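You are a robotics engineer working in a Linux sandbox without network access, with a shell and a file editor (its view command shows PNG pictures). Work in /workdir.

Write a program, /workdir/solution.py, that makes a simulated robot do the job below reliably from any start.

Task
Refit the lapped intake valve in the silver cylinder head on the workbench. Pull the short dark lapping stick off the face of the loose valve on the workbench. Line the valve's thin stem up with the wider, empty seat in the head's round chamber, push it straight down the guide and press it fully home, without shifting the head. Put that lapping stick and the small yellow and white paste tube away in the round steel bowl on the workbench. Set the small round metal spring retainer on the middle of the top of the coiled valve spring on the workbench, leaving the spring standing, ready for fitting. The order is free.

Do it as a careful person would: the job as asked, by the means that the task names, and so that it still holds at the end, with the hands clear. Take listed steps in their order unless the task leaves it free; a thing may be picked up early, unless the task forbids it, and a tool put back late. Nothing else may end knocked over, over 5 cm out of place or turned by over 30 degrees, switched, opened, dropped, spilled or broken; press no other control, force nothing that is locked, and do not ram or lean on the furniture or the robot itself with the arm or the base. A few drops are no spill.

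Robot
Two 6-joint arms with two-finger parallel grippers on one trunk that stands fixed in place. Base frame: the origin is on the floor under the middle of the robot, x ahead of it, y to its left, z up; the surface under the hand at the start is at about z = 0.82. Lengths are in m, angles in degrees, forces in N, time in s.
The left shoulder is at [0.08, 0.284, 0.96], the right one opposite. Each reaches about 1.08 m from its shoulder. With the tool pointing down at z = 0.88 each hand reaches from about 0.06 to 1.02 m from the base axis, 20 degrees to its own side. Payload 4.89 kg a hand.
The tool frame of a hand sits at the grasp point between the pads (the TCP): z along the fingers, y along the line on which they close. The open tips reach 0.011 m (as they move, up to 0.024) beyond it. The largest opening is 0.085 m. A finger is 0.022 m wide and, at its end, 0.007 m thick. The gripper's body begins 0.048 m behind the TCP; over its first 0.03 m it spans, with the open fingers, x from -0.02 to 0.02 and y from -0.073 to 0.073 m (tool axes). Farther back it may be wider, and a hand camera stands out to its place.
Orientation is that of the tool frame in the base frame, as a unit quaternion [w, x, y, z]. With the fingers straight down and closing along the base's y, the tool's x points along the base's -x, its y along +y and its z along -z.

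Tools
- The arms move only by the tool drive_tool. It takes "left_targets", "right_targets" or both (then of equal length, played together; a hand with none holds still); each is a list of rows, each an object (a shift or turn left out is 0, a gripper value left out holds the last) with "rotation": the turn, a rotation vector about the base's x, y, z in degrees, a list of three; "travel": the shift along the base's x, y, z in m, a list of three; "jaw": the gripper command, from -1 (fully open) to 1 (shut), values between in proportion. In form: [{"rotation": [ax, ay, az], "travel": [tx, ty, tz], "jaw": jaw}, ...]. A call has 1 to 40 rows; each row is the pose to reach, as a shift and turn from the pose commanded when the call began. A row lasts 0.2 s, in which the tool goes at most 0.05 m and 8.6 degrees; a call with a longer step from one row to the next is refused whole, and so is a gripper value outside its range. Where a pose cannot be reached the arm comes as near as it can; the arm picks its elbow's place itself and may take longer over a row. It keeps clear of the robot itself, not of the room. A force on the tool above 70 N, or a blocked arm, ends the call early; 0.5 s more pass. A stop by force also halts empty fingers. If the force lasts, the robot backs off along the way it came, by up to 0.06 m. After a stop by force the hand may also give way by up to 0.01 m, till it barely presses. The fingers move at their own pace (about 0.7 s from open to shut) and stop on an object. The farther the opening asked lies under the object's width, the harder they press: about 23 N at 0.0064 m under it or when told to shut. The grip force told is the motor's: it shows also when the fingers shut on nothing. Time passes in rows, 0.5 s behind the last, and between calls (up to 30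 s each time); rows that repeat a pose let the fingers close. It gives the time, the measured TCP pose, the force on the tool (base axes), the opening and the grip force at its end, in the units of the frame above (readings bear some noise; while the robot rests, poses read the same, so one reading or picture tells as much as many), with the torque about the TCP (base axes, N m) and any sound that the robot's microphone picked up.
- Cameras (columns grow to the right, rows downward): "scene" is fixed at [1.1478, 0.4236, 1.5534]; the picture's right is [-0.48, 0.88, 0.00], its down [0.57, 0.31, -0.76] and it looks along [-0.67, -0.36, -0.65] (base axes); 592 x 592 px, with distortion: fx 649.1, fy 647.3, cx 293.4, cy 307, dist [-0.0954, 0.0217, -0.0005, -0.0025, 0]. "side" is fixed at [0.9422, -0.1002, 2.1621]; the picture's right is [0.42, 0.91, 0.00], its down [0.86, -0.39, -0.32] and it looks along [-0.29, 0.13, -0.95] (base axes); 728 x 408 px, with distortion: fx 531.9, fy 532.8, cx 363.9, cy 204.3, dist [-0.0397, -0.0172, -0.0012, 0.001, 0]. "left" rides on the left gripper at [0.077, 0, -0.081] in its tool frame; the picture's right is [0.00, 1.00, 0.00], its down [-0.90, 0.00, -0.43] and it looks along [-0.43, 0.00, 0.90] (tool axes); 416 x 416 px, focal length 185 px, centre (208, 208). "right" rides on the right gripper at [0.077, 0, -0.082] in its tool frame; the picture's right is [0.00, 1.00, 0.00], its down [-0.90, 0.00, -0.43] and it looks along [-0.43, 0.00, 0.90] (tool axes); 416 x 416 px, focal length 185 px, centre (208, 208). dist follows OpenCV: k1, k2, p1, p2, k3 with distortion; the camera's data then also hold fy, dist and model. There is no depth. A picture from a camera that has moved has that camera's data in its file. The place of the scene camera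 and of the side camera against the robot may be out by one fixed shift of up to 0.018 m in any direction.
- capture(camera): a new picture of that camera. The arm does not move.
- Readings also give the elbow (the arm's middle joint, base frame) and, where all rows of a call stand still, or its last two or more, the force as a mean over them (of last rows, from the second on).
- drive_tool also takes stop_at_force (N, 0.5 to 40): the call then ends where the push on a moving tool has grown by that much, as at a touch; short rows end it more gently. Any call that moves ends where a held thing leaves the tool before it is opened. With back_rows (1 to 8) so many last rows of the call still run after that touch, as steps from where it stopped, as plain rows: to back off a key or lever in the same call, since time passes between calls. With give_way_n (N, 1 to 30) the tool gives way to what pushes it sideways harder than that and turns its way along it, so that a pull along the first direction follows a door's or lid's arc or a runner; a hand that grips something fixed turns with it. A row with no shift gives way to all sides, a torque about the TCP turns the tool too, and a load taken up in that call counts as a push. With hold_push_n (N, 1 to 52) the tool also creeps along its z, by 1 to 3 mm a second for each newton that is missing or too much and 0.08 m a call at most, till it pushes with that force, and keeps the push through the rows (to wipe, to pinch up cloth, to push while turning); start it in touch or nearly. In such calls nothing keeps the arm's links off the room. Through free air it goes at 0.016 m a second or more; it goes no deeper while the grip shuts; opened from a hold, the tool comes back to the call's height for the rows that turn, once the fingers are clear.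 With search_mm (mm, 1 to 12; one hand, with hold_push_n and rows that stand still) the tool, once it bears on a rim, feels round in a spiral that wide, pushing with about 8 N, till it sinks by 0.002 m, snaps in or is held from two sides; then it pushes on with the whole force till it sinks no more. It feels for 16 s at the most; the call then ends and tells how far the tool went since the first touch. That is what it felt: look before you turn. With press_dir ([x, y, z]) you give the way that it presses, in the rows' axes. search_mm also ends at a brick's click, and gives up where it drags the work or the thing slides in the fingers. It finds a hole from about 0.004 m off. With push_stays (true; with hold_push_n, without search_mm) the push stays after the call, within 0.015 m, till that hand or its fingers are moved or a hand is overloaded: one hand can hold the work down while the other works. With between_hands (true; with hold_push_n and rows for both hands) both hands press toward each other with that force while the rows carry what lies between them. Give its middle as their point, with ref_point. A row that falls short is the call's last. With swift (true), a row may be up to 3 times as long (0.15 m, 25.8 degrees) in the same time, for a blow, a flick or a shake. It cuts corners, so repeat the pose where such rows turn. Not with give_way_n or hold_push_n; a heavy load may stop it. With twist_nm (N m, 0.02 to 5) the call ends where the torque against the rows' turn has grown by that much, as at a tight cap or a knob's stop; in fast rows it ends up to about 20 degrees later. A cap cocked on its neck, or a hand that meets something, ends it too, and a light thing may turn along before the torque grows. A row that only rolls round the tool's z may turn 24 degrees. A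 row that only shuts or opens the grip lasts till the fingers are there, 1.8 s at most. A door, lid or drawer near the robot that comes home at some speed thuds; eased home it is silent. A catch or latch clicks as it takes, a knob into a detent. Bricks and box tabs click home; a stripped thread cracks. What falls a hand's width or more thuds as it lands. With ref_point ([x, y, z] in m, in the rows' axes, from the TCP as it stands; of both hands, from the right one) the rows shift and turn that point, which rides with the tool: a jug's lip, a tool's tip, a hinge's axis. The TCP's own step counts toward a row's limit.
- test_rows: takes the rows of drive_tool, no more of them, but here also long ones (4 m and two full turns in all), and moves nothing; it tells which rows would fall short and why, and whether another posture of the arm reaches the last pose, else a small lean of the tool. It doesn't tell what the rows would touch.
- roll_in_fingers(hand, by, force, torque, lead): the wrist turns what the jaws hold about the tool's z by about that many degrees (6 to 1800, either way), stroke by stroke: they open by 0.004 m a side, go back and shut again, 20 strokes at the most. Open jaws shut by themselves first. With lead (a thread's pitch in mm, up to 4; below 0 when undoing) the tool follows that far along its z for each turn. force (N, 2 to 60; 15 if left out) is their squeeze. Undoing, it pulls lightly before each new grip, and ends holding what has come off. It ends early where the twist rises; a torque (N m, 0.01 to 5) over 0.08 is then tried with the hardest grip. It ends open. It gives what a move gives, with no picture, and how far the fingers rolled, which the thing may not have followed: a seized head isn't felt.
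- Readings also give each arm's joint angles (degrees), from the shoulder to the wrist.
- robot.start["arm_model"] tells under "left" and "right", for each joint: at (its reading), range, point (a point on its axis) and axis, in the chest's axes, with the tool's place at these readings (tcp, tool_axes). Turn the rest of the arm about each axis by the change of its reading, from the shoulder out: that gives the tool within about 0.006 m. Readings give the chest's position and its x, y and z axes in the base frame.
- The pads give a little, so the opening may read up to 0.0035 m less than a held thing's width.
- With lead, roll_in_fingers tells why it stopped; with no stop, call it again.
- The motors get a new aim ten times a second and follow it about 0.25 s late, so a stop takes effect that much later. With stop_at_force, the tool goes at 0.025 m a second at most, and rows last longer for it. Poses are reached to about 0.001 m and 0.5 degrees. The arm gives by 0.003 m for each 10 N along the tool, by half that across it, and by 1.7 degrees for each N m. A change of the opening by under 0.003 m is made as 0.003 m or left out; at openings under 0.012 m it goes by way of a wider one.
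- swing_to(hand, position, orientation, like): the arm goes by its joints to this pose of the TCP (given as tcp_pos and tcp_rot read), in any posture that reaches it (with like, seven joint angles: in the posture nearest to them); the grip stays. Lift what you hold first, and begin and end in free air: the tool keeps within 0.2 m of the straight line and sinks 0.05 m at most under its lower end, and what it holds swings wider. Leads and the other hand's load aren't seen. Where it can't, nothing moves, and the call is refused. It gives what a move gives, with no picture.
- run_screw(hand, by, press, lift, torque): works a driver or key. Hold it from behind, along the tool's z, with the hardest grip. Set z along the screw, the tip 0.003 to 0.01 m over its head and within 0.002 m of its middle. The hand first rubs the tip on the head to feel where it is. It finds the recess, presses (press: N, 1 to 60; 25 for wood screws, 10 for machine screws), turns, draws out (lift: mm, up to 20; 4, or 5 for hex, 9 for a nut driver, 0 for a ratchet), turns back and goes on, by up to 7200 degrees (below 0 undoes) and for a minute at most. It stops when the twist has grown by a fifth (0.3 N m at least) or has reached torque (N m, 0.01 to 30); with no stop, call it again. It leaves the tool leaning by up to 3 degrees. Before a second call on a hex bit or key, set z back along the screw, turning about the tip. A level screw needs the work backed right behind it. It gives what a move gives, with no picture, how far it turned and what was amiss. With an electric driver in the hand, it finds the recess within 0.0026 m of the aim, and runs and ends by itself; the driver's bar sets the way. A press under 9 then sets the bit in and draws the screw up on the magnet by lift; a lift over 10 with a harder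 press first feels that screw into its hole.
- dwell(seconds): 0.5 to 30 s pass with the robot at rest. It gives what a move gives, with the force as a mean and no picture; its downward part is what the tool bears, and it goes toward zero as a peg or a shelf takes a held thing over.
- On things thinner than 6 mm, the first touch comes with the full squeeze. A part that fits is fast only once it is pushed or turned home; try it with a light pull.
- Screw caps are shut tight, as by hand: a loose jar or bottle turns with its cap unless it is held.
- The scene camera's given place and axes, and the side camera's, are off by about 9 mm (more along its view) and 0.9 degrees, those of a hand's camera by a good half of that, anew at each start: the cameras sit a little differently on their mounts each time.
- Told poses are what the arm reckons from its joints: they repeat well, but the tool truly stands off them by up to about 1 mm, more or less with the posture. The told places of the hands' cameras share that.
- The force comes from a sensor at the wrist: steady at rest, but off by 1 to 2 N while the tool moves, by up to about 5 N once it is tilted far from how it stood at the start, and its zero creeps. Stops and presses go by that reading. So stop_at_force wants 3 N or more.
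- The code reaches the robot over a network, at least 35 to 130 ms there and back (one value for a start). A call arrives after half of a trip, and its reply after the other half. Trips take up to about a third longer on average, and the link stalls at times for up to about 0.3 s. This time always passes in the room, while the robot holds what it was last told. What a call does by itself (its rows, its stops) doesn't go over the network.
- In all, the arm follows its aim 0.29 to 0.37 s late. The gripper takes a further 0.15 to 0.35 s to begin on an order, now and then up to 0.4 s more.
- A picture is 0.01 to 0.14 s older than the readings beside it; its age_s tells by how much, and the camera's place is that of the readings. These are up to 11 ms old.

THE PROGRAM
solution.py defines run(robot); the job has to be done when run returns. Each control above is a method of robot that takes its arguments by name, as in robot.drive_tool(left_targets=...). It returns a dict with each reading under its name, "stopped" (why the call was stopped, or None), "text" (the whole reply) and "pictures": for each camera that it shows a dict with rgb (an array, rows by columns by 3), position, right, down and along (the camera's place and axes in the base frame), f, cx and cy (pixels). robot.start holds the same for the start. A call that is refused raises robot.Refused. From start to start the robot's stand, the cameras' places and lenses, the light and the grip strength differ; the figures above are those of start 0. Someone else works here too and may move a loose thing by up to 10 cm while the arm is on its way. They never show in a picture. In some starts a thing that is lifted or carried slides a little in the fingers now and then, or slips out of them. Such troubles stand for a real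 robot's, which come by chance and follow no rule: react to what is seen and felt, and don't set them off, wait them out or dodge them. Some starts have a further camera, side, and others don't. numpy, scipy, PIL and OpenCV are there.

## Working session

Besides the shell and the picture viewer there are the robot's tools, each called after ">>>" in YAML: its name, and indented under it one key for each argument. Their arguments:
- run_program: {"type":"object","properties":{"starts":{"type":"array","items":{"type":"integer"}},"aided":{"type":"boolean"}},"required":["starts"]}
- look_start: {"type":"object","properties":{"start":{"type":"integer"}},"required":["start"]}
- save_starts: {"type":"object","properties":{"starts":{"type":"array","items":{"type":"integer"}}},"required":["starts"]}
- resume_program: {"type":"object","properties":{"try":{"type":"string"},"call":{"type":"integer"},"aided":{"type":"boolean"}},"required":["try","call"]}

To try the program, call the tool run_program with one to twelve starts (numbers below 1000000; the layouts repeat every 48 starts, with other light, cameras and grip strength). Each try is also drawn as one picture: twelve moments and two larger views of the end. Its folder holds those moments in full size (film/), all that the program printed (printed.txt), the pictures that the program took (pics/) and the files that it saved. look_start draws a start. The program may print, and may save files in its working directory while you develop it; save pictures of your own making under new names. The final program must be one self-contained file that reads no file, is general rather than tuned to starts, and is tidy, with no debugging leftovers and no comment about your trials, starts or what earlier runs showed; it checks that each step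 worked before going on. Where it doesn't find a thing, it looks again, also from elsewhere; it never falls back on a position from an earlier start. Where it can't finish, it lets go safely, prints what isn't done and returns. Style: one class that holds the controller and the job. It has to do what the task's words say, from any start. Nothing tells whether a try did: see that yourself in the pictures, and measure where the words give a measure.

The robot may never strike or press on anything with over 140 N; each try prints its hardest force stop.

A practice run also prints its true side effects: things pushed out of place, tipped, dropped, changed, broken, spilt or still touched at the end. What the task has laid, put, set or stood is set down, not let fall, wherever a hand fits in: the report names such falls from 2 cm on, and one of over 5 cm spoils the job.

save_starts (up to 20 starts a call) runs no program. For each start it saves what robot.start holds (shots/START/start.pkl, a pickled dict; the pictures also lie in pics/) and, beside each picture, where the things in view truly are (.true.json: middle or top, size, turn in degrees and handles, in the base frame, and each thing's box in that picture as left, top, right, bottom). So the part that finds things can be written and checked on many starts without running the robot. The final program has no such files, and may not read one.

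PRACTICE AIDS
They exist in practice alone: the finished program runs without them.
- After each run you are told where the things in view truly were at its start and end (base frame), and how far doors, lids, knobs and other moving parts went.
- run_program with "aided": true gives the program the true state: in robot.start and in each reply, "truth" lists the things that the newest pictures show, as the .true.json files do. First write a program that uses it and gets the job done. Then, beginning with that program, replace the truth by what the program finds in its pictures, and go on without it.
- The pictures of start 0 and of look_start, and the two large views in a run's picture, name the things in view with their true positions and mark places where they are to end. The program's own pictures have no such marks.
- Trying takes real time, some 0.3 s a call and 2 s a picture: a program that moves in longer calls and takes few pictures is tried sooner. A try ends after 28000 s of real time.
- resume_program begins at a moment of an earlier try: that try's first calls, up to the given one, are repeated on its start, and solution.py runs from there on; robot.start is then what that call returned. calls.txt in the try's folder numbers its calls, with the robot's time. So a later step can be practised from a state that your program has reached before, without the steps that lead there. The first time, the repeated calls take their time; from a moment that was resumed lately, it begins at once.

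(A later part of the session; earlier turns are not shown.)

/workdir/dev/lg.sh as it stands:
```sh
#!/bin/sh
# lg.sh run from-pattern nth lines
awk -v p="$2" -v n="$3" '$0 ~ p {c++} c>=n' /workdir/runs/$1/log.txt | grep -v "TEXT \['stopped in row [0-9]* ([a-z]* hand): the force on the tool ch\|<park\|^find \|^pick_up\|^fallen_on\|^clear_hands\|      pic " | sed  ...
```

```bash
cd /workdir; sed -n 431,860p dev/job.py
```

```text
                 for yaw in (YAWS if RESTS[name][1] is None else (np.pi, 0))]
        if surface == TABLE:
            holds += [(x, yaw + quarter, 0) for x, yaw, _ in holds for quarter in (0, np.pi / 2)]
        for pitch, (x, yaw, width) in itertools.product(PITCHES, holds):
            point = moved(place, x * X)
            pose = (upright(point, np.arctan2(place[1, 0], place[0, 0]) + yaw) @ spin(Y, pitch)
                    @ shift(0.007 * pitch / 45, 0, -finger_reach(width)))
            lowest = min(hand_points(width), key=lambda corner: moved(pose, corner)[2])
            if lowest[2] > 0 and point[2] > surface + RESTS[name][0] * MM / 2:
                yield shift(z=max(surface + MM, point[2] - 0.012) - moved(pose, lowest)[2]) @ pose, width

    def take(self, hand, name, grasp):
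        opening, least, most = np.multiply(GRASPS[name][2:], MM)
        place = self.places[name]
        self.travel(hand, grasp @ shift(z=-0.04), opening)
        if self.still_there(hand, name, 0.008) is None:
            raise RuntimeError(f'the {name} has been moved')
        if self.move(hand, grasp, pace=0.004, guard=4):
            if self.tool(hand)[2, 3] > grasp[2, 3] + 0.003:
                self.tried.append((grasp, opening))
                raise RuntimeError(f'the {hand} hand cannot get at the {name}')
            self.back_off(hand, MM)
        if RESTS[name][1]:
            place = pose_along(at(place), place[:3, 0], -grasp[:3, 2])
        self.grip(hand, name, place, least, most)

    def untried(self, pose):
        return not any(apart(pose, other) < 0.006 and np.linalg.norm(turn_between(pose, other)) < 10 * DEG
                       for other, _ in self.tried)

    def fetch_out(self, hand, name, surface=TABLE):
        """Draw a thing that lies awkwardly into the open. If it was pinched, lay it on a free part of the bench."""
        place = self.places[name]
        if not (pinches := [pinch for pinch in self.pinches(name, surface) if self.untried(pinch[0])]):
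            raise RuntimeError(f'there is no way to get at the {name}')
        poses, widths = zip(*pinches)
        openings = np.add(widths, np.sign(widths) * 0.014)
        room = np.zeros(len(poses))
        for opening in set(openings):
            failures = sum(apart(pose, place) < 0.04 for pose, used in self.tried if used == opening)
            room[openings == opening] = self.leeways(np.array(poses)[openings == opening], opening) - 0.008 * failures
        index = self.best(hand, poses, room)
        pinch, opening = poses[index], openings[index]
        self.tried.append((pinch, opening))
        would_roll = not opening and RESTS[name][1]
        ways = turn(np.outer((0, np.pi) if would_roll else YAWS, Z)) @ unit(place[:3, 0] * (1, 1, 0))
        way = self.way_out(middle_of(name, place), ways)
        if not opening and not would_roll:
            pinch = shift(*-0.015 * way) @ pinch
        befores = [pinch @ shift(z=-back) for back in (0.04, 0.06, 0.08, 0.1, 0.13)]
        before = self.choose(hand, befores, opening)
        self.travel(hand, before, opening)
        touched = self.move(hand, pinch, pace=0.003, guard=3)
        try:
            if self.tool(hand)[2, 3] > pinch[2, 3] + (0.008 if opening else 0.022):
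                raise RuntimeError(f'the {hand} hand cannot get at the {name}')
            if opening:
                self.back_off(hand, MM * touched)
                self.grip(hand, name, place, 0.003, opening)
        except RuntimeError:
            self.move(hand, before, pace=0.01)
            raise
        if opening:
            if surface == TABLE:
                self.move(hand, shift(*0.04 * way + 0.004 * Z) @ self.tool(hand), pace=0.004, guard=5)
            self.lay_aside(hand)
        else:
            self.rise(hand, -1.5 * MM)
            self.move(hand, shift(*0.06 * way) @ self.tool(hand), pace=0.004, guard=12)
            self.places[name] = shift(*0.06 * way) @ place
            self.back_off(hand, 0.04)

    def pick_up(self, name, favourite):
        """Find a thing and take it properly, and tell with which hand."""
        opening = GRASPS[name][2] * MM
        for _ in range(3):
            if self.fallen_on_head(name):
                self.fetch_out('right', name, self.places['head'][2, 3])
            hand = self.find(name, favourite)
            self.note_litter(name)
            poses = self.grasps(name)
            if all(map(self.untried, poses)) and any(self.reaches(hand, pose) for pose in poses):
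                grasp = self.choose(hand, poses, opening)
                if self.gaps(hand, [grasp], opening)[0] > 0:
                    self.take(hand, name, grasp)
                    return hand
            self.fetch_out(hand, name)
        raise RuntimeError(f'the {name} cannot be got clear of other things')

    def set_down(self, hand, pose, leeway):
        """Lower a load toward a tool pose until it rests, no higher than leeway above it, and let go."""
        rests = (self.move(hand, shift(z=0.008) @ pose, pace=0.004, guard=3)
                 or self.move(hand, shift(z=-0.006) @ pose, pace=0.001, guard=3))
        if not rests or self.tool(hand)[2, 3] > pose[2, 3] + leeway:
            self.rise(hand, 0.02)
            raise RuntimeError(f'the {self.loads[hand]} does not come to rest where it should')
        self.release(hand, 0.006)
        self.rise(hand, 0.03)

    def lay_aside(self, hand, near=None):
        """Lay a load on a free part of the bench."""
        height, slope = RESTS[self.loads[hand]]
        point = self.free_spots(at(self.tool(hand)) if near is None else near)[0] + height * MM * Z
        rest = spin(Y, -(slope or 0)) @ inverse(self.grips[hand])
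        poses = [pose_of(point, turn(Z * yaw)) @ rest for yaw in YAWS + np.pi]
        if poses[0][2, 2] > -0.5:
            poses = [upright(point + 0.055 * Z, yaw) @ spin(Y, 50) for yaw in YAWS]
        pose = self.choose(hand, poses)
        self.travel(hand, shift(z=0.03) @ pose)
        self.move(hand, shift(z=-0.03) @ pose, pace=0.003, guard=3)
        self.release(hand, 0.008)
        self.back_off(hand, 0.04)

    # ------------------------------------------------------------ tube and stick

    def in_bowl(self, name):
        """Tell whether a thing has come into the bowl, by how many square mm of its floor show new edges."""
        view = self.changes_in('bowl', BOWL_FLOOR)
        floor = level_grid(at(self.places['bowl']), 0.05, MM, BOWL_FLOOR)
        edges = np.linalg.norm(sample(view['edges'][0], 2 * project(view, floor) + 0.5), axis=2)
        if arrived := edges[np.linalg.norm(floor - floor.mean((0, 1)), axis=2) < 0.05].sum() > 400:
            self.keep_view('bowl')
            del self.places[name]
        return arrived

    def lay_in_bowl(self, hand, name):
        """Set the tube or the stick down on its own side of the bowl's floor."""
        for _ in range(3):
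            middle, (height, slope) = at(self.known('bowl')) * (1, 1, 0), RESTS[name]
            berth = (pose_along(middle, middle - self.arms[hand]['point'][0], Z)
                     @ shift(0, -0.021 if name == 'stick' else 0.01, BOWL_FLOOR + height * MM))
            rest = spin(Y, -slope) @ shift(*-middle_of(name, np.eye(4))) @ inverse(self.grips[hand])
            poses = [berth @ spin(Y, -lean) @ spin(Z, yaw) @ rest for lean in range(0, 35, 4) for yaw in (180, 0)]
            pose = self.choose(hand, [pose for pose in poses if self.reaches(hand, shift(z=0.075) @ pose)] or poses)
            self.travel(hand, shift(z=0.075) @ pose)
            if self.still_there(hand, 'bowl', 0.008) is not None:
                self.set_down(hand, pose, 0.03)
                return
            self.find('bowl', hand)
        raise RuntimeError('the bowl does not stay in its place')

    def put_away(self, name):
        if name in self.places and apart(self.places[name], self.known('bowl')) < 0.12 and self.in_bowl(name):
            return
        self.lay_in_bowl(self.holder(name) or self.pick_up(name, 'right'), name)
        if not self.in_bowl(name):
            raise RuntimeError(f'the {name} is not seen in the bowl')

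    # ------------------------------------------------------------ the valve

    def hold_by_stem(self, name):
        """Get the valve into the left hand with its tip toward the camera, if need be by way of the bench."""
        for _ in range(3):
            if self.holder(name) is None:
                self.pick_up(name, 'left')
            if self.holder(name) == 'left' and self.grips['left'][0, 0] > 0.98:
                return
            self.lay_aside(self.holder(name))
        raise RuntimeError('the left hand cannot get a good hold of the valve')

    def meeting(self, near):
        """Poses of the valve at which both hands, leaning apart, have room: for the pull and the hand-over."""
        for point, yaw in itertools.product(self.free_spots(near)[:40], (155, 170, 140)):
            pull = pose_of(point + 0.033 * Z, turn(Z * yaw * DEG)) @ spin(X, 45)
            hand_over = shift(z=0.025) @ pull @ spin(Z, -90)
            needs = {'left': [pull @ ON_STEM, hand_over @ ON_STEM],
                     'right': [pull @ ON_STICK, pull @ shift(-0.05) @ ON_STICK]
                     + [hand_over @ ON_RIM @ spin(Z, roll) for roll in (0, 60, -60, -90)]}
            if all(self.gaps(hand, poses, 0.04).min() > 0.01 and all(self.reaches(hand, pose) for pose in poses)
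                   for hand, poses in needs.items()):
                return pull, hand_over
        raise RuntimeError('there is no room for both hands')

    def approach(self, hand, pose, opening):
        """Come to a pose near the other hand, from its own side and along the fingers."""
        self.park(hand)
        self.travel(hand, pose @ shift(z=-0.08), opening)
        self.move(hand, pose)

    def valve_in_left_hand(self, sights, spread):
        """The valve's pose as the views show it. If they don't, it is laid down, to be taken afresh."""
        pose, score = fit(sights, self.carried('left'), spread)
        if score < 0.4:
            self.park('right')
            self.lay_aside('left')
            raise RuntimeError('the valve has shifted in the left hand')
        self.grips['left'] = inverse(self.tool('left')) @ pose
        return pose

    def pull_stick_off(self, name):
        if not self.stuck_together:
            return
        self.hold_by_stem(name)
        pull = self.meeting(at(self.carried('left')))[0]
        self.travel('left', pull @ inverse(self.grips['left']))
        self.approach('right', pull @ ON_STICK @ shift(z=-0.035), 0.025)
        valve = self.valve_in_left_hand([(between_fingers(self.look('right')), VALVE + SHAFT)], (4, 0, 3, 0, 6, 0))
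        if self.move('right', valve @ ON_STICK, pace=0.005, guard=8):
            raise RuntimeError('the right hand cannot get at the stick')
        self.grip('right', 'stick', valve @ spin(X, -90), 0.006, 0.013)
        try:
            self.move('right', valve @ shift(-0.05) @ ON_STICK, pace=0.005)
        except RuntimeError:
            if self.stuck_together and self.loads == {'right': 'stick'}:
                self.loads['right'] = name
            raise
        self.note_parting()
        self.move('right', upright(at(valve @ shift(-0.09)) + 0.03 * Z, yaw_and_lean(valve @ ON_STEM)[0]), pace=0.015)

    def hand_over(self):
        """Pass the valve from the left hand to the right, which takes it by the rim."""
        self.hold_by_stem('valve')
        place = self.meeting(at(self.carried('left')))[1]
        self.park('right')
        self.travel('left', place @ inverse(self.grips['left']))
        sights = [(between_fingers(self.look('left')), STEM_END)]
        before = place @ ON_RIM @ shift(z=-0.042)
        self.approach('right', before @ spin(Z, -60), 0.04)
        sights.append((between_fingers(self.look('right')), FACE))
        self.move('right', before)
        sights.append((between_fingers(self.look('right')), FACE))
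        valve = self.valve_in_left_hand(sights, (3, 1, 3, 0, 5, 1))
        if self.move('right', valve @ ON_RIM, pace=0.005, guard=8):
            raise RuntimeError('the right hand cannot get at the valve')
        self.grip('right', 'valve', valve, 0.021, 0.027)
        del self.loads['left']
        self.set_jaws('left', 0.03)
        self.back_off('left', 0.04)

    def measure_stem(self):
        """Find where the stem is in the right hand, by rolling it in front of the left camera.

        Each view gives its offset to one side; what the views have in common is the camera's own error.
        """
        start, sides, offsets, depths = self.tool('right'), [], [], []
        for roll in (0, 60, -90):
            self.move('right', start @ spin(Z, roll))
            view, tool, valve = self.look('left'), self.tool('right'), self.carried('right')
            facing = pose_along(at(valve), valve[:3, 0], at(view['pose']) - at(valve))
            pose, score = fit([(view, STEM)], facing, (3, 2, 0, 0, 0, 4))
            if score < 0.35:
                raise RuntimeError('the stem is not seen in the right hand')
            side, ends = tool[:3, :3].T @ facing[:3, 1], moved(inverse(tool) @ pose, [(0, 0, 0), TIP])
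            sides.append([*side[:2], 1])
            offsets.append(ends[:, :2] @ side[:2])
            depths.append(ends[:, 2])
        face, tip = np.c_[np.linalg.solve(sides, offsets)[:2].T, np.median(depths, 0)]
        self.grips['right'] = pose_along(face, tip - face, X)
        self.back_off('left', 0.05)
        self.park('left')

    def with_tip_at(self, point):
        """The pose of the right hand in which the valve hangs straight down with its tip at a point."""
        return pose_along(point, -Z, -X) @ shift(*-TIP) @ inverse(self.grips['right'])

    def feel_for_guide(self, mouth):
        """Dab at the floor of the port, each time where the guide is now likeliest, until the tip sinks in."""
        cells = level_grid(mouth, 5 * MM, 0.2 * MM, mouth[2])
        belief = np.exp(-np.linalg.norm(cells - mouth, axis=2) / (0.7 * MM))
        for _ in range(20):
            aim = cells[np.unravel_index(blur(belief, 3).argmax(), belief.shape)]
            self.move('right', self.with_tip_at(aim + 5 * MM * Z), pace=0.01)
            self.move('right', self.with_tip_at(aim - 7 * MM * Z), pace=0.001, guard=4)
            tip = moved(self.carried('right'), TIP)
            if tip[2] < mouth[2] - 4 * MM:
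                return True
            belief *= 1 - 0.95 * np.exp(-(np.linalg.norm((cells - tip)[..., :2], axis=2) / MM) ** 4)
            self.rise('right', 3 * MM)
        return False

    def insert(self):
        """Push the stem straight down the guide until the fingers meet the deck, and let the valve go."""
        for _ in range(3):
            guide = at(self.known('head'))
            self.travel('right', self.with_tip_at(guide + 0.015 * Z))
            if (head := self.still_there('right', 'head', 0.003)) is not None:
                break
            self.find('head', 'right')
        else:
            raise RuntimeError('the head does not stay in its place')
        guide = (guide + at(head)) / 2
        if self.feel_for_guide(guide - GUIDE_DEPTH * Z):
            depth = self.carried('right')[2, 3] - guide[2] - 0.002
            self.move('right', shift(z=-depth) @ self.tool('right'), pace=0.002, guard=8)
        if self.carried('right')[2, 3] > guide[2] + 0.012:
            self.move('right', self.with_tip_at(guide + 0.015 * Z), pace=0.01)
            raise RuntimeError('the stem does not go down the guide')
        self.rise('right', MM)
        self.release('right', 0.01)
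        self.rise('right', 0.02)

    def seated(self):
        self.find('head', 'right')
        return fit([(self.view, SEATED)], self.places['head'], (0.5, 0.5, 0, 0, 0, 0))[1] > 0.6

    def press_home(self):
        """Press on the valve's face with shut fingers, and tell whether it is down on its seat."""
        home = self.places['head'] @ shift(z=finger_reach(0) - SEAT_DEPTH)
        home = self.choose('right', [home @ spin(Y, 180), home @ spin(X, 180)], 0)
        self.travel('right', shift(z=0.03) @ home, 0)
        self.set_jaws('right', 0)
        pressed = self.move('right', shift(z=-0.012) @ home, pace=0.002, guard=18)
        height = self.tool('right')[2, 3] - home[2, 3]
        self.rise('right', 0.035)
        return pressed and height < 0.002

    def fit_valve(self, name):
        if self.holder(name) or not self.seated():
            if self.holder(name) == 'right' and self.grips['right'][2, 0] > 0.8:
                place = self.meeting(at(self.carried('right')))[1]
                self.travel('right', place @ ON_RIM)
                self.approach('left', place @ ON_STEM @ shift(z=-0.04), 0.03)
            else:
                self.hand_over()
            self.measure_stem()
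            self.insert()
        if not (self.press_home() and self.seated()):
            raise RuntimeError('the valve is not home')

    # ------------------------------------------------------------ the retainer

    def retainer_on_spring(self, hand):
        """The retainer's pose if it lies on the spring; else None."""
        spring = self.known('spring')
        place = self.inspect(hand, 'retainer', spring, spring[2, 3])
        return place if place is not None and apart(place, spring) < 0.01 else None

    def turn_over(self, hand):
        """Tip the retainer onto its flange: take it with the hand leaning one way and let go leaning the other."""
        self.lay_aside(hand, np.array([0.3, 0.1 * SIDES[hand], TABLE]))
        hand = self.find('retainer', hand)
        place, corner = self.places['retainer'], shift(0.011, 0, finger_reach(0.02))
        over = spin(Y, 72) @ shift(0.011, 0, -finger_reach(0.02))
        end = self.choose(hand, [upright(at(place), yaw * DEG) @ over for yaw in (90, -90, 60, -60, 30, -30)], 0.03)
        start = shift(z=-MM) @ end @ inverse(over) @ spin(Y, -46) @ inverse(corner)
        self.travel(hand, shift(z=0.03) @ start, 0.034)
        if self.move(hand, start, pace=0.002, guard=3):
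            self.rise(hand, MM)
        self.grip(hand, 'retainer', place, 0.016, 0.023)
        self.travel(hand, shift(z=0.015) @ end)
        self.move(hand, end, pace=0.002, guard=3)
        self.release(hand, 0.014)
        self.rise(hand, 0.04)

    def set_retainer(self, name):
        hand = self.holder(name) or 'left'
        for _ in range(6):
            if hand not in self.loads:
                if (place := self.retainer_on_spring(hand)) is None:
                    self.find('spring', hand)
                    hand = self.pick_up(name, hand)
                elif apart(place, self.places['spring']) < 1.5 * MM:
                    return
                else:
                    self.places[name] = place
                    self.take(hand, name, self.choose(hand, self.grasps(name)))
            if self.width(hand) > 0.016:
                self.turn_over(hand)
                continue
            top = at(self.places['spring']) + RESTS[name][0] * MM * Z
            pose = self.choose(hand, [pose_of(top, turn(Z * yaw)) @ inverse(self.grips[hand]) for yaw in YAWS])
            self.travel(hand, shift(z=0.018) @ pose @ shift(-0.025))
            if self.still_there(hand, 'spring', 0.003) is None:
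                self.find('spring', hand)
            else:
                self.move(hand, shift(z=0.016) @ pose, pace=0.015)
                self.set_down(hand, pose, 0.008)
        raise RuntimeError('the retainer is not on the middle of the spring')

    # ------------------------------------------------------------ the whole job

    def get_ready(self):
        """Set up the cameras, look the bench over and find what the hands must keep clear of."""
        for hand in SIDES:
            self.calibrate(hand)
            self.park(hand)
        sightings = {name: [] for name in OUTLINES if name not in PARTED}
        for view in self.sweep(np.array([0.36, -0.33, TABLE])):
            for name in sightings:
                sightings[name] += spot_all(view, name)
        self.sightings = {name: likely(name, sightings[name]) for name in sightings}
        for name, hand in (('head', 'right'), ('bowl', 'right'), ('spring', 'left')):
            self.attempt(self.find, name, hand)

    def clear_hands(self, keep=()):
        """Lay down all loads but those to keep, and take the empty hands out of the way."""
        self.litter[:] = 0
        for hand in SIDES:
            if hand not in self.loads and self.tool(hand)[2, 3] < TABLE + 0.15:
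                self.attempt(self.back_off, hand, 0.04)
            self.park(hand)
        for hand, name in list(self.loads.items()):
            if name not in keep:
                self.lay_aside(hand)
                self.park(hand)

    def attempt(self, action, *arguments):
        try:
            action(*arguments)
        except (RuntimeError, ValueError, LookupError) as trouble:
            print(f'Trouble: {trouble}.')
            return False
        return True

    def run(self):
        """Work through the steps, that of a thing in hand first. After one that stalls, the hands start empty."""
        steps = {'tube': (self.put_away, 'the paste tube is not in the bowl'),
                 'valve and stick': (self.pull_stick_off, 'the stick is not off the valve'),
                 'stick': (self.put_away, 'the stick is not in the bowl'),
                 'valve': (self.fit_valve, 'the valve is not home in the head'),
                 'retainer': (self.set_retainer, 'the retainer is not on the spring')}
        tries = dict.fromkeys(steps, TRIES if any(self.attempt(self.get_ready) for _ in range(2)) else 0)
        while due := [name for name in steps if tries[name] and not (self.stuck_together and name in PARTED)]:
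            name = min(due, key=lambda name: self.holder(name) is None)
            tries[name] -= 1
            began = self.state['t']
            if self.attempt(steps[name][0], name):
                del steps[name]
            else:
                stalled = self.state['t'] == began
                self.attempt(self.clear_hands, [name for name in due if tries[name] and not stalled])
        any(self.attempt(self.clear_hands) for _ in range(3))
        print('Not done: ' + '; '.join(text for _, text in steps.values()) + '.' if steps else 'All is done.')


def run(robot):
    ValveRefit(robot).run()
```

```bash
cd /workdir; cat runs/024_start22/printed.txt | head -60; echo ------; cat runs/024_start26/printed.txt | head -40; echo -----; cat runs/024_start23/printed.txt | head -60; ls runs/024_start22
```

```text
scenario tube_brush
t=231 Trouble: injected drop of the tube.
t=308 Trouble: the right hand missed the tube.
t=380 Trouble: injected drop of the tube.
t=417 Trouble: injected drop of the tube.
t=519 All is done.
------
scenario tube_brush
t=219 Trouble: injected drop of the tube.
t=265 Trouble: injected drop of the tube.
t=327 Trouble: the tube slipped out of the right hand.
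t=348 Trouble: the tube slipped out of the right hand.
t=376 Trouble: injected drop of the tube.
t=408 Trouble: the right hand cannot get at the tube.
t=440 Trouble: the right hand cannot get at the tube.
t=500 Trouble: the right hand cannot get at the tube.
t=500 Trouble: a place is out of the right hand's reach.
t=557 Trouble: the right hand cannot get at the tube.
t=557 Trouble: a place is out of the right hand's reach.
t=587 Trouble: the right hand cannot get at the tube.
t=587 Trouble: a place is out of the right hand's reach.
t=617 Trouble: the right hand cannot get at the tube.
t=617 Trouble: a place is out of the right hand's reach.
t=730 All is done.
-----
scenario tube_brush
t=222 Trouble: the tube slipped out of the right hand.
t=238 Trouble: the tube has been moved.
t=261 Trouble: the tube slipped out of the right hand.
t=304 Trouble: the tube slipped out of the right hand.
t=327 Trouble: the tube slipped out of the right hand.
t=360 Trouble: the tube slipped out of the right hand.
t=400 Trouble: injected drop of the tube.
t=498 Trouble: injected drop of the tube.
t=571 Trouble: injected drop of the tube.
t=635 Trouble: the tube slipped out of the right hand.
t=675 Trouble: the tube slipped out of the right hand.
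t=701 Trouble: the tube slipped out of the right hand.
t=704 Not done: the paste tube is not in the bowl.
001.pkl
002.pkl
003.pkl
004.pkl
005.pkl
006.pkl
007.pkl
008.pkl
009.pkl
010.pkl
011.pkl
012.pkl
013.pkl
014.pkl
015.pkl
016.pkl
017.pkl
018.pkl
019.pkl
020.pkl
021.pkl
022.pkl
023.pkl
024.pkl
025.pkl
026.pkl
027.pkl
028.pkl
029.pkl
030.pkl
031.pkl
032.pkl
033.pkl
034.pkl
035.pkl
036.pkl
037.pkl
038.pkl
039.pkl
040.pkl
041.pkl
042.pkl
043.pkl
044.pkl
calls.txt
film
film.png
log.txt
pics
printed.txt
solution.py
state.pk
```

```bash
cd /workdir; cat dev/wrap.py; cat dev/inj.py | head -120
```

```text
# ======================= development wrapper =======================
import pickle, builtins, traceback, sys, time
np.set_printoptions(precision=1, suppress=True, linewidth=200)
_log = open('log.txt', 'w')
def log(*a): _log.write(' '.join(str(x) for x in a) + '\n'); _log.flush()
def print(*a): log('PRINT', *a); builtins.print('t=%.0f' % Dev.me.state['t'], *a)
def mm(p): return np.asarray(p) * 1e3
def ps(p): return '%s yaw %.0f' % (mm(at(p)), np.arctan2(p[1, 0], p[0, 0]) / DEG)
_fit, _spot = fit, spot
def fit(sights, pose, spread):
    p, s = _fit(sights, pose, spread); who = sys._getframe(1).f_code.co_name
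    if who != 'spot':
        d = inverse(pose) @ p; log('      fit', who, '%.2f' % s, 'd', mm(at(d)), 'rot', Rotation.from_matrix(d[:3, :3]).as_rotvec() / DEG)
    return p, s
def spot(view, name, *a):
    r = _spot(view, name, *a)
    if r and r[0][1] > 0.5 or a[1] < 0.1: log('      spot', name, view.get('n'), ' | '.join('%.2f %s' % (s, ps(p)) for p, s in r[:2] if s > 0.25))
    return r
class Dev(ValveRefit):
    def __init__(s, robot):
        Dev.me = s; s.n = 0; s.T = {}; s.calls = 0
        super().__init__(robot)
    def call(s, control, **k):
        s.calls += 1
        try: return super().call(control, **k)
        finally:
            ex = [l for l in s.state['text'].split('\n') if not l.startswith(('t:', 'left_', 'right_', 'chest', 'taken', 'left joints', 'right joints'))]
            if ex: log('      TEXT', [e[:110] for e in ex])
    def follow(s, hand, poses, opening=None, guard=None):
        r = super().follow(hand, poses, opening, guard); T = s.tool(hand); y, l = yaw_and_lean(T)
        who = [sys._getframe(i).f_code.co_name for i in range(1, 6)]; who = [w for w in who if w not in ('move', 'follow', '<genexpr>', 'traced')][:2]
        log('   #%d t=%.0f %s %s yaw %.0f lean %.0f e %s F %s w %.1f %s %s' % (s.calls, s.state['t'], hand[0].upper(), mm(at(T)), y / DEG, np.linalg.norm(l) / DEG, mm(at(T) - at(poses[-1])), s.state[hand + '_wrist_force'], s.width(hand) * 1e3, 'TOUCH' if r else '', '<'.join(who)))
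        return r
    def set_jaws(s, hand, o):
        w = super().set_jaws(hand, o); log('   #%d jaws %s %.1f -> %.1f F %s' % (s.calls, hand, o * 1e3, w * 1e3, s.state[hand + '_wrist_force'])); return w
    def picture(s, hand):
        s.call('dwell', seconds=0.5); s.calls += 1
        r = s.robot.capture(camera=hand); pic = r['pictures'][hand]; s.n += 1
        for t in r.get('truth', []):
            o = s.T.get(t['name'])
            if o and 'centre' in t and np.abs(np.array(o['centre']) - t['centre']).max() > 0.0015 and t['name'] != 'tube cap': log('      MOVED', t['name'], o['centre'], '->', t['centre'], t.get('yaw'), t.get('tilt'))
            s.T[t['name']] = t
        d = dict(pic, state={k: v for k, v in s.state.items() if k not in ('pictures', 'arm_model', 'truth')}, truth=dict(s.T), cam=hand, places=dict(s.places), loads=dict(s.loads), grips=dict(s.grips))
        if hand in s.mounts: d.update(wood=s.wood[hand], mount=s.mounts[hand])
        pickle.dump(d, open('%03d.pkl' % s.n, 'wb')); log('      pic %03d' % s.n, hand)
        pickle.dump({k: getattr(s, k) for k in ('arms', 'chest', 'wood', 'mounts', 'clutter', 'places', 'loads', 'grips', 'stuck_together')}, open('state.pk', 'wb'))
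        return pic
    def look(s, hand):
        v = super().look(hand); v['n'] = s.n; return v
def traced(name):
    f = getattr(ValveRefit, name)
    def g(s, *a):
        log(name, *[x for x in a if isinstance(x, str)]); r = f(s, *a)
        if name == 'find': log('   found', a[0], ps(s.places[a[0]]))
        if name == 'calibrate': log('   mount', mm(s.mounts[a[0]][:3]), s.mounts[a[0]][3:] / DEG)
        if name == 'measure_stem': log('   face', mm(at(s.grips['right'])), 'tip', mm(moved(s.grips['right'], TIP)))
        if name == 'meeting': log('   at', ps(r[0]))
        if name in ('fallen_on_head', 'in_bowl', 'seated', 'press_home'): log('   ->', r)
        return r
    setattr(Dev, name, g)
for _n in 'calibrate find take set_down lay_aside in_bowl put_away meeting pull_stick_off hand_over measure_stem insert seated press_home fit_valve set_retainer clear_hands turn_over fetch_out pick_up fallen_on_head'.split():
    if hasattr(ValveRefit, _n): traced(_n)
def run(robot):
    t = time.process_time()
    try: Dev(robot).run()
    except Exception: print(traceback.format_exc()[-700:])
    import resource; log('cpu', time.process_time() - t, 'MB', resource.getrusage(0).ru_maxrss / 1e3)

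# ---- practice only: let things go on purpose to exercise the recovery
import os
RNG = np.random.default_rng(int.from_bytes(os.urandom(4), 'little'))
SCEN = RNG.choice(SCENARIOS)
WHAT = SCEN.split('_')[0]
builtins.print('scenario', SCEN); log('scenario', SCEN)
_follow = Dev.follow
Dev.left_to_drop = 3
def stack(): 
    out = []; f = sys._getframe(1)
    while f: out.append(f.f_code.co_name); f = f.f_back
    return out
def where(s, hand, poses):
    name = s.loads.get(hand); st = stack()
    if name != WHAT or not s.left_to_drop or poses is None: return None
    mid = np.array([middle_of(name, p @ s.grips[hand]) for p in poses])
    if SCEN.endswith('_in') and 'lay_in_bowl' in st and 'set_down' not in st:
        d = np.linalg.norm((mid - at(s.places['bowl']))[:, :2], axis=1); k = np.where(d < RNG.uniform(0.025, 0.07))[0]
        return k[0] if len(k) else None
    if SCEN == 'tube_brush' and 'lay_in_bowl' in st and 'set_down' not in st and len(poses) > 12: return 1
    if SCEN.endswith('_bowl') and 'put_away' in st:
        d = np.linalg.norm((mid - at(s.places['bowl']))[:, :2], axis=1); k = np.where(d < RNG.uniform(0.08, 0.11))[0]
        return k[0] if len(k) else None
    if SCEN in ('stick_lane', 'retainer_flip') and ('put_away' in st or 'set_retainer' in st) and 'turn_over' not in st and 'fetch_out' not in st and np.linalg.norm((mid[0] - mid[-1])[:2]) > 0.03: return 1
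    if SCEN == 'valve_way' and 'insert' in st and np.linalg.norm((mid[0] - mid[-1])[:2]) > 0.04: return RNG.integers(len(poses) // 4, len(poses))
    if SCEN == 'valve_port' and 'feel_for_guide' in st and len(poses) > 2: return RNG.integers(0, len(poses) - 1)
    if SCEN == 'retainer_way' and 'set_retainer' in st and np.linalg.norm((mid[0] - mid[-1])[:2]) > 0.02: return RNG.integers(len(poses) // 3, len(poses))
def follow(s, hand, poses, opening=None, guard=None):
    k = where(s, hand, poses)
    if k is None: return _follow(s, hand, poses, opening, guard)
    s.left_to_drop -= 1
    _follow(s, hand, poses[:k + 1], opening, guard)
    if SCEN == 'valve_port': _follow(s, hand, [shift(*RNG.normal(size=2) * 0.003) @ s.tool(hand)])
    n, s.left_to_drop = s.left_to_drop, 0
    if SCEN == 'stick_lane':
        b = at(s.places['bowl']); p = np.array([RNG.uniform(0.69, 0.73), b[1] + RNG.uniform(0.02, 0.065), TABLE + 0.1])
        y0 = yaw_and_lean(s.tool(hand))[0]
        s.travel(hand, upright(p, y0 + RNG.uniform(-0.7, 0.7)))
    if SCEN == 'tube_brush':
        dy = s.places['head'][1, 3] + 0.058
        p = np.array([RNG.uniform(0.63, 0.71), dy + RNG.uniform(-0.25, -0.185), TABLE + 0.1])
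        s.travel(hand, upright(p, yaw_and_lean(s.tool(hand))[0] + RNG.uniform(-0.3, 0.3)))
    if SCEN == 'retainer_flip':
        s.travel(hand, s.choose(hand, [upright((0.42, 0.12, TABLE + 0.07), y * DEG) @ spin(Y, 75) for y in (-90, 90, 0, 60)]))
    s.left_to_drop = n
    log('INJECT', ps(s.carried(hand)))
    name = s.loads.pop(hand); s.places[name] = s.carried(hand); T = s.tool(hand)
    s.set_jaws(hand, s.width(hand) + 0.02)
    raise RuntimeError('injected drop of the ' + name)
Dev.follow = follow
NEED = {'tube': ['tube'], 'stick': ['tube', 'valve and stick', 'stick'], 'valve': ['valve and stick', 'stick', 'valve'], 'retainer': ['retainer']}[WHAT]
def only(fn):
    f = getattr(Dev, fn)
    setattr(Dev, fn, lambda s, name: f(s, name) if name in NEED else s.__setattr__('stuck_together', s.stuck_together and name != 'valve and stick'))
for _n in ('put_away', 'pull_stick_off', 'fit_valve', 'set_retainer'): only(_n)
TRIES = 12
_sweep = Dev.sweep
Dev.sweep = lambda s, near: itertools.islice(_sweep(s, near), 4 if s.places else None)
```

```bash
cd /workdir; grep -n "PRINT\|MOVED\|INJECT" runs/024_start22/log.txt | cut -c1-200; echo; dev/lg.sh 024_start22 INJECT 1 110
```

```text
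119:INJECT [ 677.1 -296.6  903. ] yaw 175
121:PRINT Trouble: injected drop of the tube.
132:      MOVED valve paste tube [0.529, -0.32, 0.829] -> [0.699, -0.268, 0.831] 85.0 94
133:      MOVED wire brush [0.658, -0.409, 0.828] -> [0.656, -0.408, 0.828] -112.0 1
152:      MOVED valve paste tube [0.699, -0.268, 0.831] -> [0.699, -0.271, 0.829] -2.0 87
172:      MOVED valve paste tube [0.699, -0.271, 0.829] -> [0.708, -0.248, 0.829] 24.0 87
173:      MOVED wire brush [0.656, -0.408, 0.828] -> [0.708, -0.388, 0.828] -114.0 0
190:PRINT Trouble: the right hand missed the tube.
202:      MOVED valve paste tube [0.708, -0.248, 0.829] -> [0.707, -0.26, 0.829] 5.0 87
229:      MOVED valve paste tube [0.707, -0.26, 0.829] -> [0.438, -0.3, 0.829] -20.0 87
244:INJECT [ 655.2 -353.   903.7] yaw 151
246:PRINT Trouble: injected drop of the tube.
258:      MOVED valve paste tube [0.438, -0.3, 0.829] -> [0.671, -0.355, 0.823] -141.0 72
259:      MOVED wire brush [0.708, -0.388, 0.828] -> [0.711, -0.389, 0.828] -117.0 0
277:INJECT [ 650.2 -315.4  904. ] yaw -145
279:PRINT Trouble: injected drop of the tube.
289:      MOVED valve paste tube [0.671, -0.355, 0.823] -> [0.695, -0.277, 0.823] -136.0 72
316:      MOVED valve paste tube [0.695, -0.277, 0.823] -> [0.438, -0.299, 0.823] 150.0 72
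330:      MOVED valve paste tube [0.438, -0.299, 0.823] -> [0.826, -0.032, 0.901] -154.0 73
343:      MOVED valve paste tube [0.826, -0.032, 0.901] -> [0.827, -0.031, 0.827] -154.0 72
350:PRINT All is done.

INJECT [ 677.1 -296.6 903. ] yaw 175
 #106 jaws right 50.4 -> 50.7 F [-1.1, 0.3, -0.2]
PRINT Trouble: injected drop of the tube.
 #107 t=233 R [ 670.4 -295.8 959.9] yaw -5 lean 0 F [-0.8, 0.4, -0.1] w 50.7 back_off<attempt
put_away tube
 -> False
 #109 t=239 R [ 751. -296.9 1019.8] yaw -0 lean 0 F [-0.8, 0.5, -0.4] w 50.7 travel<look_down
 #110 t=243 R [ 751.4 -296.1 930.8] yaw 0 lean 0 F [-1.0, 0.3, 0.0] w 50.7 travel<look_down
 MOVED valve paste tube [0.529, -0.32, 0.829] -> [0.699, -0.268, 0.831] 85.0 94
 MOVED wire brush [0.658, -0.409, 0.828] -> [0.656, -0.408, 0.828] -112.0 1
 spot tube 26 0.67 [ 700.4 -270. 830. ] yaw 162 | 0.38 [ 701. -343.4 830. ] yaw 78
 #113 t=246 R [ 773.6 -268.9 929.5] yaw 0 lean 1 F [-0.8, 0.4, -0.4] w 50.7 travel<look_down
 spot tube 27 0.76 [ 700.6 -269.9 830. ] yaw 162 | 0.40 [ 670.4 -196.2 830. ] yaw -174
 found tube [ 700.6 -269.9 830. ] yaw 162
fetch_out right tube
 #116 t=251 R [ 708.7 -280.2 893.1] yaw -18 lean 15 F [-1.3, 0.0, -0.1] w 0.0 travel<fetch_out
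 #117 t=252 R [ 708.8 -280.1 885.1] yaw -18 lean 15 F [-1.6, -0.3, -0.2] w 0.0 travel<fetch_out
 #118 t=255 R [ 701. -278.8 856.6] yaw -18 lean 15 F [-1.4, -0.2, 0.6] w 0.0 TOUCH fetch_out<g
 #119 t=256 R [ 701.1 -278.9 856.5] yaw -18 lean 15 F [-1.4, -0.3, 2.4] w 0.0 rise<fetch_out
 #120 t=260 R [ 759.4 -265.7 854.4] yaw -18 lean 15 F [-1.9, -0.2, -0.2] w 0.0 fetch_out<g
 #121 t=261 R [ 769.2 -269.1 893.9] yaw -18 lean 15 F [-1.6, -0.3, -0.3] w 0.0 back_off<fetch_out
 -> False
 #122 t=263 R [ 833.4 -256. 930.3] yaw 0 lean 0 F [-1.3, 0.1, -0.2] w 0.0 travel<look_down
 MOVED valve paste tube [0.699, -0.268, 0.831] -> [0.699, -0.271, 0.829] -2.0 87
 spot tube 28 0.61 [ 702.1 -270.6 830. ] yaw 170 | 0.33 [ 719.9 -274.9 830. ] yaw -11
 #125 t=266 R [ 775.8 -270. 929.1] yaw 0 lean 0 F [-0.8, 0.6, -0.3] w 0.0 travel<look_down
 spot tube 29 0.88 [ 700.6 -271. 830. ] yaw 168 | 0.36 [ 702.6 -337.6 830. ] yaw -114
 found tube [ 700.6 -271. 830. ] yaw 168
fetch_out right tube
 #128 t=273 R [ 692.6 -291.5 896.2] yaw -102 lean 15 F [-0.5, 0.2, -0.1] w 0.0 travel<fetch_out
 #129 t=274 R [ 692.6 -291.6 886.2] yaw -102 lean 15 F [-0.5, -0.1, 0.1] w 0.0 travel<fetch_out
 #130 t=277 R [ 694.9 -283.8 856.9] yaw -102 lean 15 F [-0.3, 0.4, 0.9] w 0.0 TOUCH fetch_out<g
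 #131 t=278 R [ 694.8 -283.9 856.8] yaw -102 lean 15 F [-1.5, 0.2, 4.2] w 0.0 rise<fetch_out
 #132 t=282 R [ 751. -265.4 856.8] yaw -102 lean 15 F [-2.5, -1.2, 4.2] w 0.0 fetch_out<g
 #133 t=283 R [ 749.3 -275.9 893.6] yaw -102 lean 15 F [-0.6, 0.0, -0.6] w 0.0 back_off<fetch_out
 -> False
 #134 t=284 R [ 749.3 -275.6 895.1] yaw -102 lean 15 F [-0.6, 0.2, -0.3] w 0.0 travel<look_down
 #135 t=288 R [ 831.1 -251.6 929.9] yaw 0 lean 0 F [-1.3, -0.1, -0.5] w 0.0 travel<look_down
 MOVED valve paste tube [0.699, -0.271, 0.829] -> [0.708, -0.248, 0.829] 24.0 87
 MOVED wire brush [0.656, -0.408, 0.828] -> [0.708, -0.388, 0.828] -114.0 0
 spot tube 30 0.65 [ 710.4 -248.3 830. ] yaw -167 | 0.35 [ 763.1 -292.2 830. ] yaw -105
 #138 t=291 R [ 847.1 -204.8 929.5] yaw -0 lean 0 F [-0.9, -0.1, -0.5] w 0.0 travel<look_down
 spot tube 31 0.53 [ 710.5 -247.3 830. ] yaw -165 | 0.34 [ 757.1 -318.1 830. ] yaw 80
 fit <genexpr> 0.69 d [-4.1 -1.6 10.7] rot [-8.8 -7.5 -2. ]
 fit <genexpr> 0.32 d [ 3.1 -1.3 -6.4] rot [4.8 7.4 0.4]
 found tube [ 710.5 -247.3 835.4] yaw -165
fetch_out right tube
 #141 t=296 R [ 746.5 -237.9 887. ] yaw 15 lean 30 F [-2.2, -0.4, -0.2] w 49.9 travel<fetch_out
 #142 t=297 R [ 746.2 -237.7 882.7] yaw 15 lean 30 F [-1.7, -0.6, -0.2] w 49.9 travel<fetch_out
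 #143 t=300 R [ 726.1 -243.4 848.5] yaw 15 lean 30 F [-1.9, -0.4, 0.1] w 49.9 fetch_out<g
 #144 t=301 R [ 726.1 -243.4 848.5] yaw 15 lean 30 F [-1.7, -0.2, 0.1] w 49.9 back_off<fetch_out
 #145 jaws right 0.0 -> 0.0 F [-1.7, 0.6, 6.9]
 #146 jaws right 49.9 -> 49.9 F [-2.1, -0.2, -0.5]
 #147 t=308 R [ 745.2 -238. 880. ] yaw 15 lean 30 F [-2.1, -0.6, -0.4] w 49.9 fetch_out<g
PRINT Trouble: the right hand missed the tube.
 #148 t=309 R [ 764.7 -232.8 914.1] yaw 14 lean 30 F [-2.2, -0.4, -0.6] w 49.9 back_off<attempt
put_away tube
 -> False
 #151 t=317 R [ 787.2 -300.2 1070.7] yaw -0 lean 0 F [-1.0, 0.3, -0.2] w 49.9 travel<look_down
 #153 t=324 R [ 787.5 -300.2 930.5] yaw 0 lean 0 F [-0.6, 0.1, -0.1] w 49.9 travel<look_down
 MOVED valve paste tube [0.708, -0.248, 0.829] -> [0.707, -0.26, 0.829] 5.0 87
 spot tube 32 0.89 [ 708.5 -260.4 830. ] yaw 173 | 0.37 [ 727.5 -261. 830. ] yaw -1
 #156 t=328 R [ 781.6 -260.3 929.9] yaw 0 lean 0 F [-1.1, 0.1, -0.3] w 49.9 travel<look_down
 spot tube 33 0.90 [ 708.2 -259.5 830. ] yaw 175 | 0.39 [ 678.5 -197.3 830. ] yaw 27
 found tube [ 708.2 -259.5 830. ] yaw 175
fetch_out right tube
 #159 t=332 R [ 745. -262. 894.1] yaw -5 lean 45 F [-2.3, -0.9, -0.6] w 44.7 travel<fetch_out
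 #160 t=334 R [ 744.2 -262.9 872.4] yaw -4 lean 45 F [-2.3, -0.9, -0.3] w 44.7 travel<fetch_out
 #161 t=338 R [ 716.1 -259.7 845.5] yaw -5 lean 45 F [-2.2, -1.0, -0.5] w 44.7 fetch_out<g
 #162 t=339 R [ 716. -259.6 845.6] yaw -5 lean 45 F [-2.2, -0.9, -0.6] w 44.7 back_off<fetch_out
 #163 jaws right 0.0 -> 29.6 F [-2.2, -0.6, -0.8]
 #164 t=343 R [ 693.6 -292.7 849.5] yaw -5 lean 45 F [-2.3, -0.7, -0.7] w 29.6 fetch_out<g
lay_aside right
 #165 t=344 R [ 694. -292.9 869.2] yaw -5 lean 45 F [-2.0, -0.8, -0.8] w 29.6 travel<lay_aside
 #166 t=349 R [ 446.9 -304.3 876.2] yaw -30 lean 45 F [-2.0, -1.4, -0.7] w 29.6 travel<lay_aside
 #167 t=352 R [ 446.2 -304.2 845.7] yaw -30 lean 45 F [-1.7, -1.1, 0.7] w 29.6 TOUCH lay_aside<g
 #168 jaws right 37.6 -> 38.0 F [-2.1, -1.2, -0.3]
 #169 t=355 R [ 470.8 -317.7 873.4] yaw -30 lean 45 F [-2.1, -1.1, -0.6] w 38.0 back_off<lay_aside
 -> False
 #170 t=356 R [ 470.7 -317.9 935.8] yaw -30 lean 45 F [-2.2, -1.2, -0.6] w 38.0 travel<look_down
 #171 t=358 R [ 513.4 -298.8 936.4] yaw 0 lean 0 F [-0.8, 0.4, -0.1] w 38.0 travel<look_down
 #172 t=360 R [ 514.3 -298.3 929.7] yaw -0 lean 0 F [-1.1, 0.4, 0.1] w 38.0 travel<look_down
 MOVED valve paste tube [0.707, -0.26, 0.829] -> [0.438, -0.3, 0.829] -20.0 87
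 spot tube 34 0.91 [ 439.1 -299.7 830. ] yaw 150 | 0.43 [ 495.8 -365.4 830. ] yaw 80
 found tube [ 439.1 -299.7 830. ] yaw 150
take right tube
 #175 t=364 R [ 433.9 -296.9 892.2] yaw -30 lean 0 F [-0.8, -0.2, -0.2] w 52.0 travel<take
 #176 t=365 R [ 433.7 -296.8 886.4] yaw -30 lean 0 F [-1.3, 0.2, -0.2] w 52.0 travel<take
 fit <genexpr> 0.61 d [5. 0. 0.] rot [ 0. 0. -0.]
 fit <genexpr> 0.24 d [2.2 2.6 0. ] rot [0. 0. 0.7]
 #179 t=369 R [ 433.8 -296.7 846.1] yaw -30 lean 0 F [-1.0, 0.3, -0.2] w 52.0 take<g
 #180 jaws right 0.0 -> 30.4 F [-1.1, 0.2, 0.1]
 #181 t=374 R [ 433.6 -296.5 917.9] yaw -30 lean 0 F [-1.1, 0.2, -0.5] w 30.4 travel<lay_in_bowl
 #182 t=375 R [ 473.5 -303.2 918.7] yaw -26 lean 0 F [-1.3, 0.1, -0.8] w 30.4 travel<lay_in_bowl
 #183 t=379 R [ 649.7 -350. 919.8] yaw -29 lean 0 F [-1.0, 0.0, -0.5] w 29.1 travel<travel
INJECT [ 655.2 -353. 903.7] yaw 151
 #184 jaws right 49.1 -> 48.9 F [-1.0, 0.1, -0.1]
PRINT Trouble: injected drop of the tube.
 #185 t=381 R [ 650. -350. 960.3] yaw -29 lean 0 F [-1.2, -0.3, -0.5] w 48.9 back_off<attempt
put_away tube
 -> False
 #188 t=388 R [ 728.9 -351.7 1070.6] yaw -0 lean 0 F [-1.2, 0.7, -0.6] w 48.9 travel<look_down
 #190 t=396 R [ 729.4 -352. 930.5] yaw 0 lean 0 F [-0.8, 0.1, -0.3] w 48.9 travel<look_down
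 MOVED valve paste tube [0.438, -0.3, 0.829] -> [0.671, -0.355, 0.823] -141.0 72
 MOVED wire brush [0.708, -0.388, 0.828] -> [0.711, -0.389, 0.828] -117.0 0
 spot tube 36 0.85 [ 672.9 -353.4 830. ] yaw -141 | 0.39 [ 702.6 -354.4 830. ] yaw 51
 #193 t=399 R [ 747.5 -354.9 929.6] yaw 0 lean 0 F [-1.0, 0.1, -0.5] w 48.9 travel<look_down
 spot tube 37 0.86 [ 673.5 -353.3 830. ] yaw -142 | 0.37 [ 702.8 -353.8 830. ] yaw 51
 found tube [ 673.5 -353.3 830. ] yaw -142
take right tube
```

```bash
cd /workdir; grep -n "PRINT" runs/024_start26/log.txt | cut -c1-200; n=$(grep -n "out of the right" runs/024_start26/log.txt | head -1 | cut -d: -f1); sed -n "$((n-25)),$((n+14))p" runs/024_start26/log.txt | cut -c1-190
```

```text
119:PRINT Trouble: injected drop of the tube.
152:PRINT Trouble: injected drop of the tube.
203:PRINT Trouble: the tube slipped out of the right hand.
228:PRINT Trouble: the tube slipped out of the right hand.
258:PRINT Trouble: injected drop of the tube.
282:PRINT Trouble: the right hand cannot get at the tube.
304:PRINT Trouble: the right hand cannot get at the tube.
346:PRINT Trouble: the right hand cannot get at the tube.
348:PRINT Trouble: a place is out of the right hand's reach.
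387:PRINT Trouble: the right hand cannot get at the tube.
389:PRINT Trouble: a place is out of the right hand's reach.
409:PRINT Trouble: the right hand cannot get at the tube.
411:PRINT Trouble: a place is out of the right hand's reach.
431:PRINT Trouble: the right hand cannot get at the tube.
433:PRINT Trouble: a place is out of the right hand's reach.
512:PRINT All is done.
   #141 t=302 R [ 605.3 -267.8  849.1] yaw -98 lean 1 e [ 0.2 -0.4 -0.3] F [0.8, -1.1, -0.1] w 14.7  fetch_out<g
lay_aside right
   #142 t=304 R [ 604.8 -267.4  869. ] yaw -98 lean 0 e [-0.5  0.4 -0.1] F [0.8, -1.1, 0.2] w 14.7  travel<lay_aside
   #143 t=307 R [ 448.2 -300.1  875. ] yaw -0 lean 0 e [-0.  -0.3 -0.4] F [0.4, -1.2, 0.3] w 14.7  travel<lay_aside
      TEXT ['stopped in row 12 (right hand): the force on the tool changed by as much as was asked; the commanded pose now ']
   #144 t=310 R [ 448.7 -299.8  845.5] yaw -0 lean 0 e [ 0.5  0.  30.1] F [0.1, -1.0, 0.7] w 14.3 TOUCH lay_aside<g
   #145 jaws right 22.3 -> 22.4 F [0.1, -1.1, 0.0]
   #146 t=313 R [ 448.4 -300.   885.5] yaw -0 lean 0 e [-0.5 -0.   0. ] F [0.4, -1.7, -0.4] w 22.4  back_off<lay_aside
fallen_on_head tube
   -> False
find tube right
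   #147 t=314 R [ 554.8 -299.9  929.9] yaw 0 lean 0 e [ 0.5  0.  -0.1] F [0.4, -1.3, 0.0] w 22.4  travel<look_down
      MOVED valve paste tube [0.639, -0.284, 0.829] -> [0.483, -0.299, 0.829] 13.0 87
      pic 031 right
      spot tube 31 0.95 [ 483.5 -298.6  830. ] yaw -178 | 0.36 [ 497.4 -366.8  830. ] yaw 79
   found tube [ 483.5 -298.6  830. ] yaw -178
take right tube
   #150 t=318 R [ 477.1 -298.9  893.6] yaw 2 lean 0 e [-0.4 -0.  -0. ] F [1.0, -1.2, -0.2] w 52.5  travel<take
   #151 t=319 R [ 477.4 -299.1  885.6] yaw 3 lean 0 e [-0.1 -0.2 -0.4] F [-0.1, -0.7, 0.2] w 52.5  travel<take
      pic 032 right
      fit <genexpr> 0.63 d [ 4.4 -0.1  0. ] rot [0. 0. 0.]
      fit <genexpr> 0.28 d [1.9 2.3 0. ] rot [0.  0.  0.6]
   #154 t=323 R [ 477.7 -298.6  846.5] yaw 2 lean 0 e [0.2 0.3 0.5] F [0.0, -0.7, 0.5] w 52.5  take<g
   #155 jaws right 0.0 -> 30.1 F [0.0, -0.9, 0.5]
      TEXT ['stopped in row 5 (right hand): the held thing left the tool; the commanded pose is now the measured one']
PRINT Trouble: the tube slipped out of the right hand.
clear_hands
   #157 t=328 R [ 477.4 -298.6  959. ] yaw 2 lean 0 e [-0.3  0.2  0.6] F [0.3, -0.7, 0.1] w 0.0  back_off<attempt
   #158 t=331 R [ 399.8 -500.3 1149.1] yaw 0 lean 0 e [-0.2 -0.3 -0.9] F [0.3, -1.2, -0.2] w 0.0  travel<park
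put_away tube
pick_up tube right
fallen_on_head tube
   -> False
find tube right
   #159 t=333 R [ 557.8 -297.9  930.3] yaw -0 lean 0 e [0.2 0.5 0.3] F [0.4, -1.4, 0.0] w 0.0  travel<look_down
      MOVED valve paste tube [0.483, -0.299, 0.829] -> [0.534, -0.297, 0.829] 27.0 87
      pic 033 right
      spot tube 33 0.83 [ 532.7 -296.2  830. ] yaw -163 | 0.40 [ 497.1 -367.2  830. ] yaw 80
   #162 t=337 R [ 606.6 -297.3  930.3] yaw 0 lean 0 e [-0.  -0.1  0.3] F [0.8, -1.3, 0.1] w 0.0  travel<look_down
      pic 034 right
```

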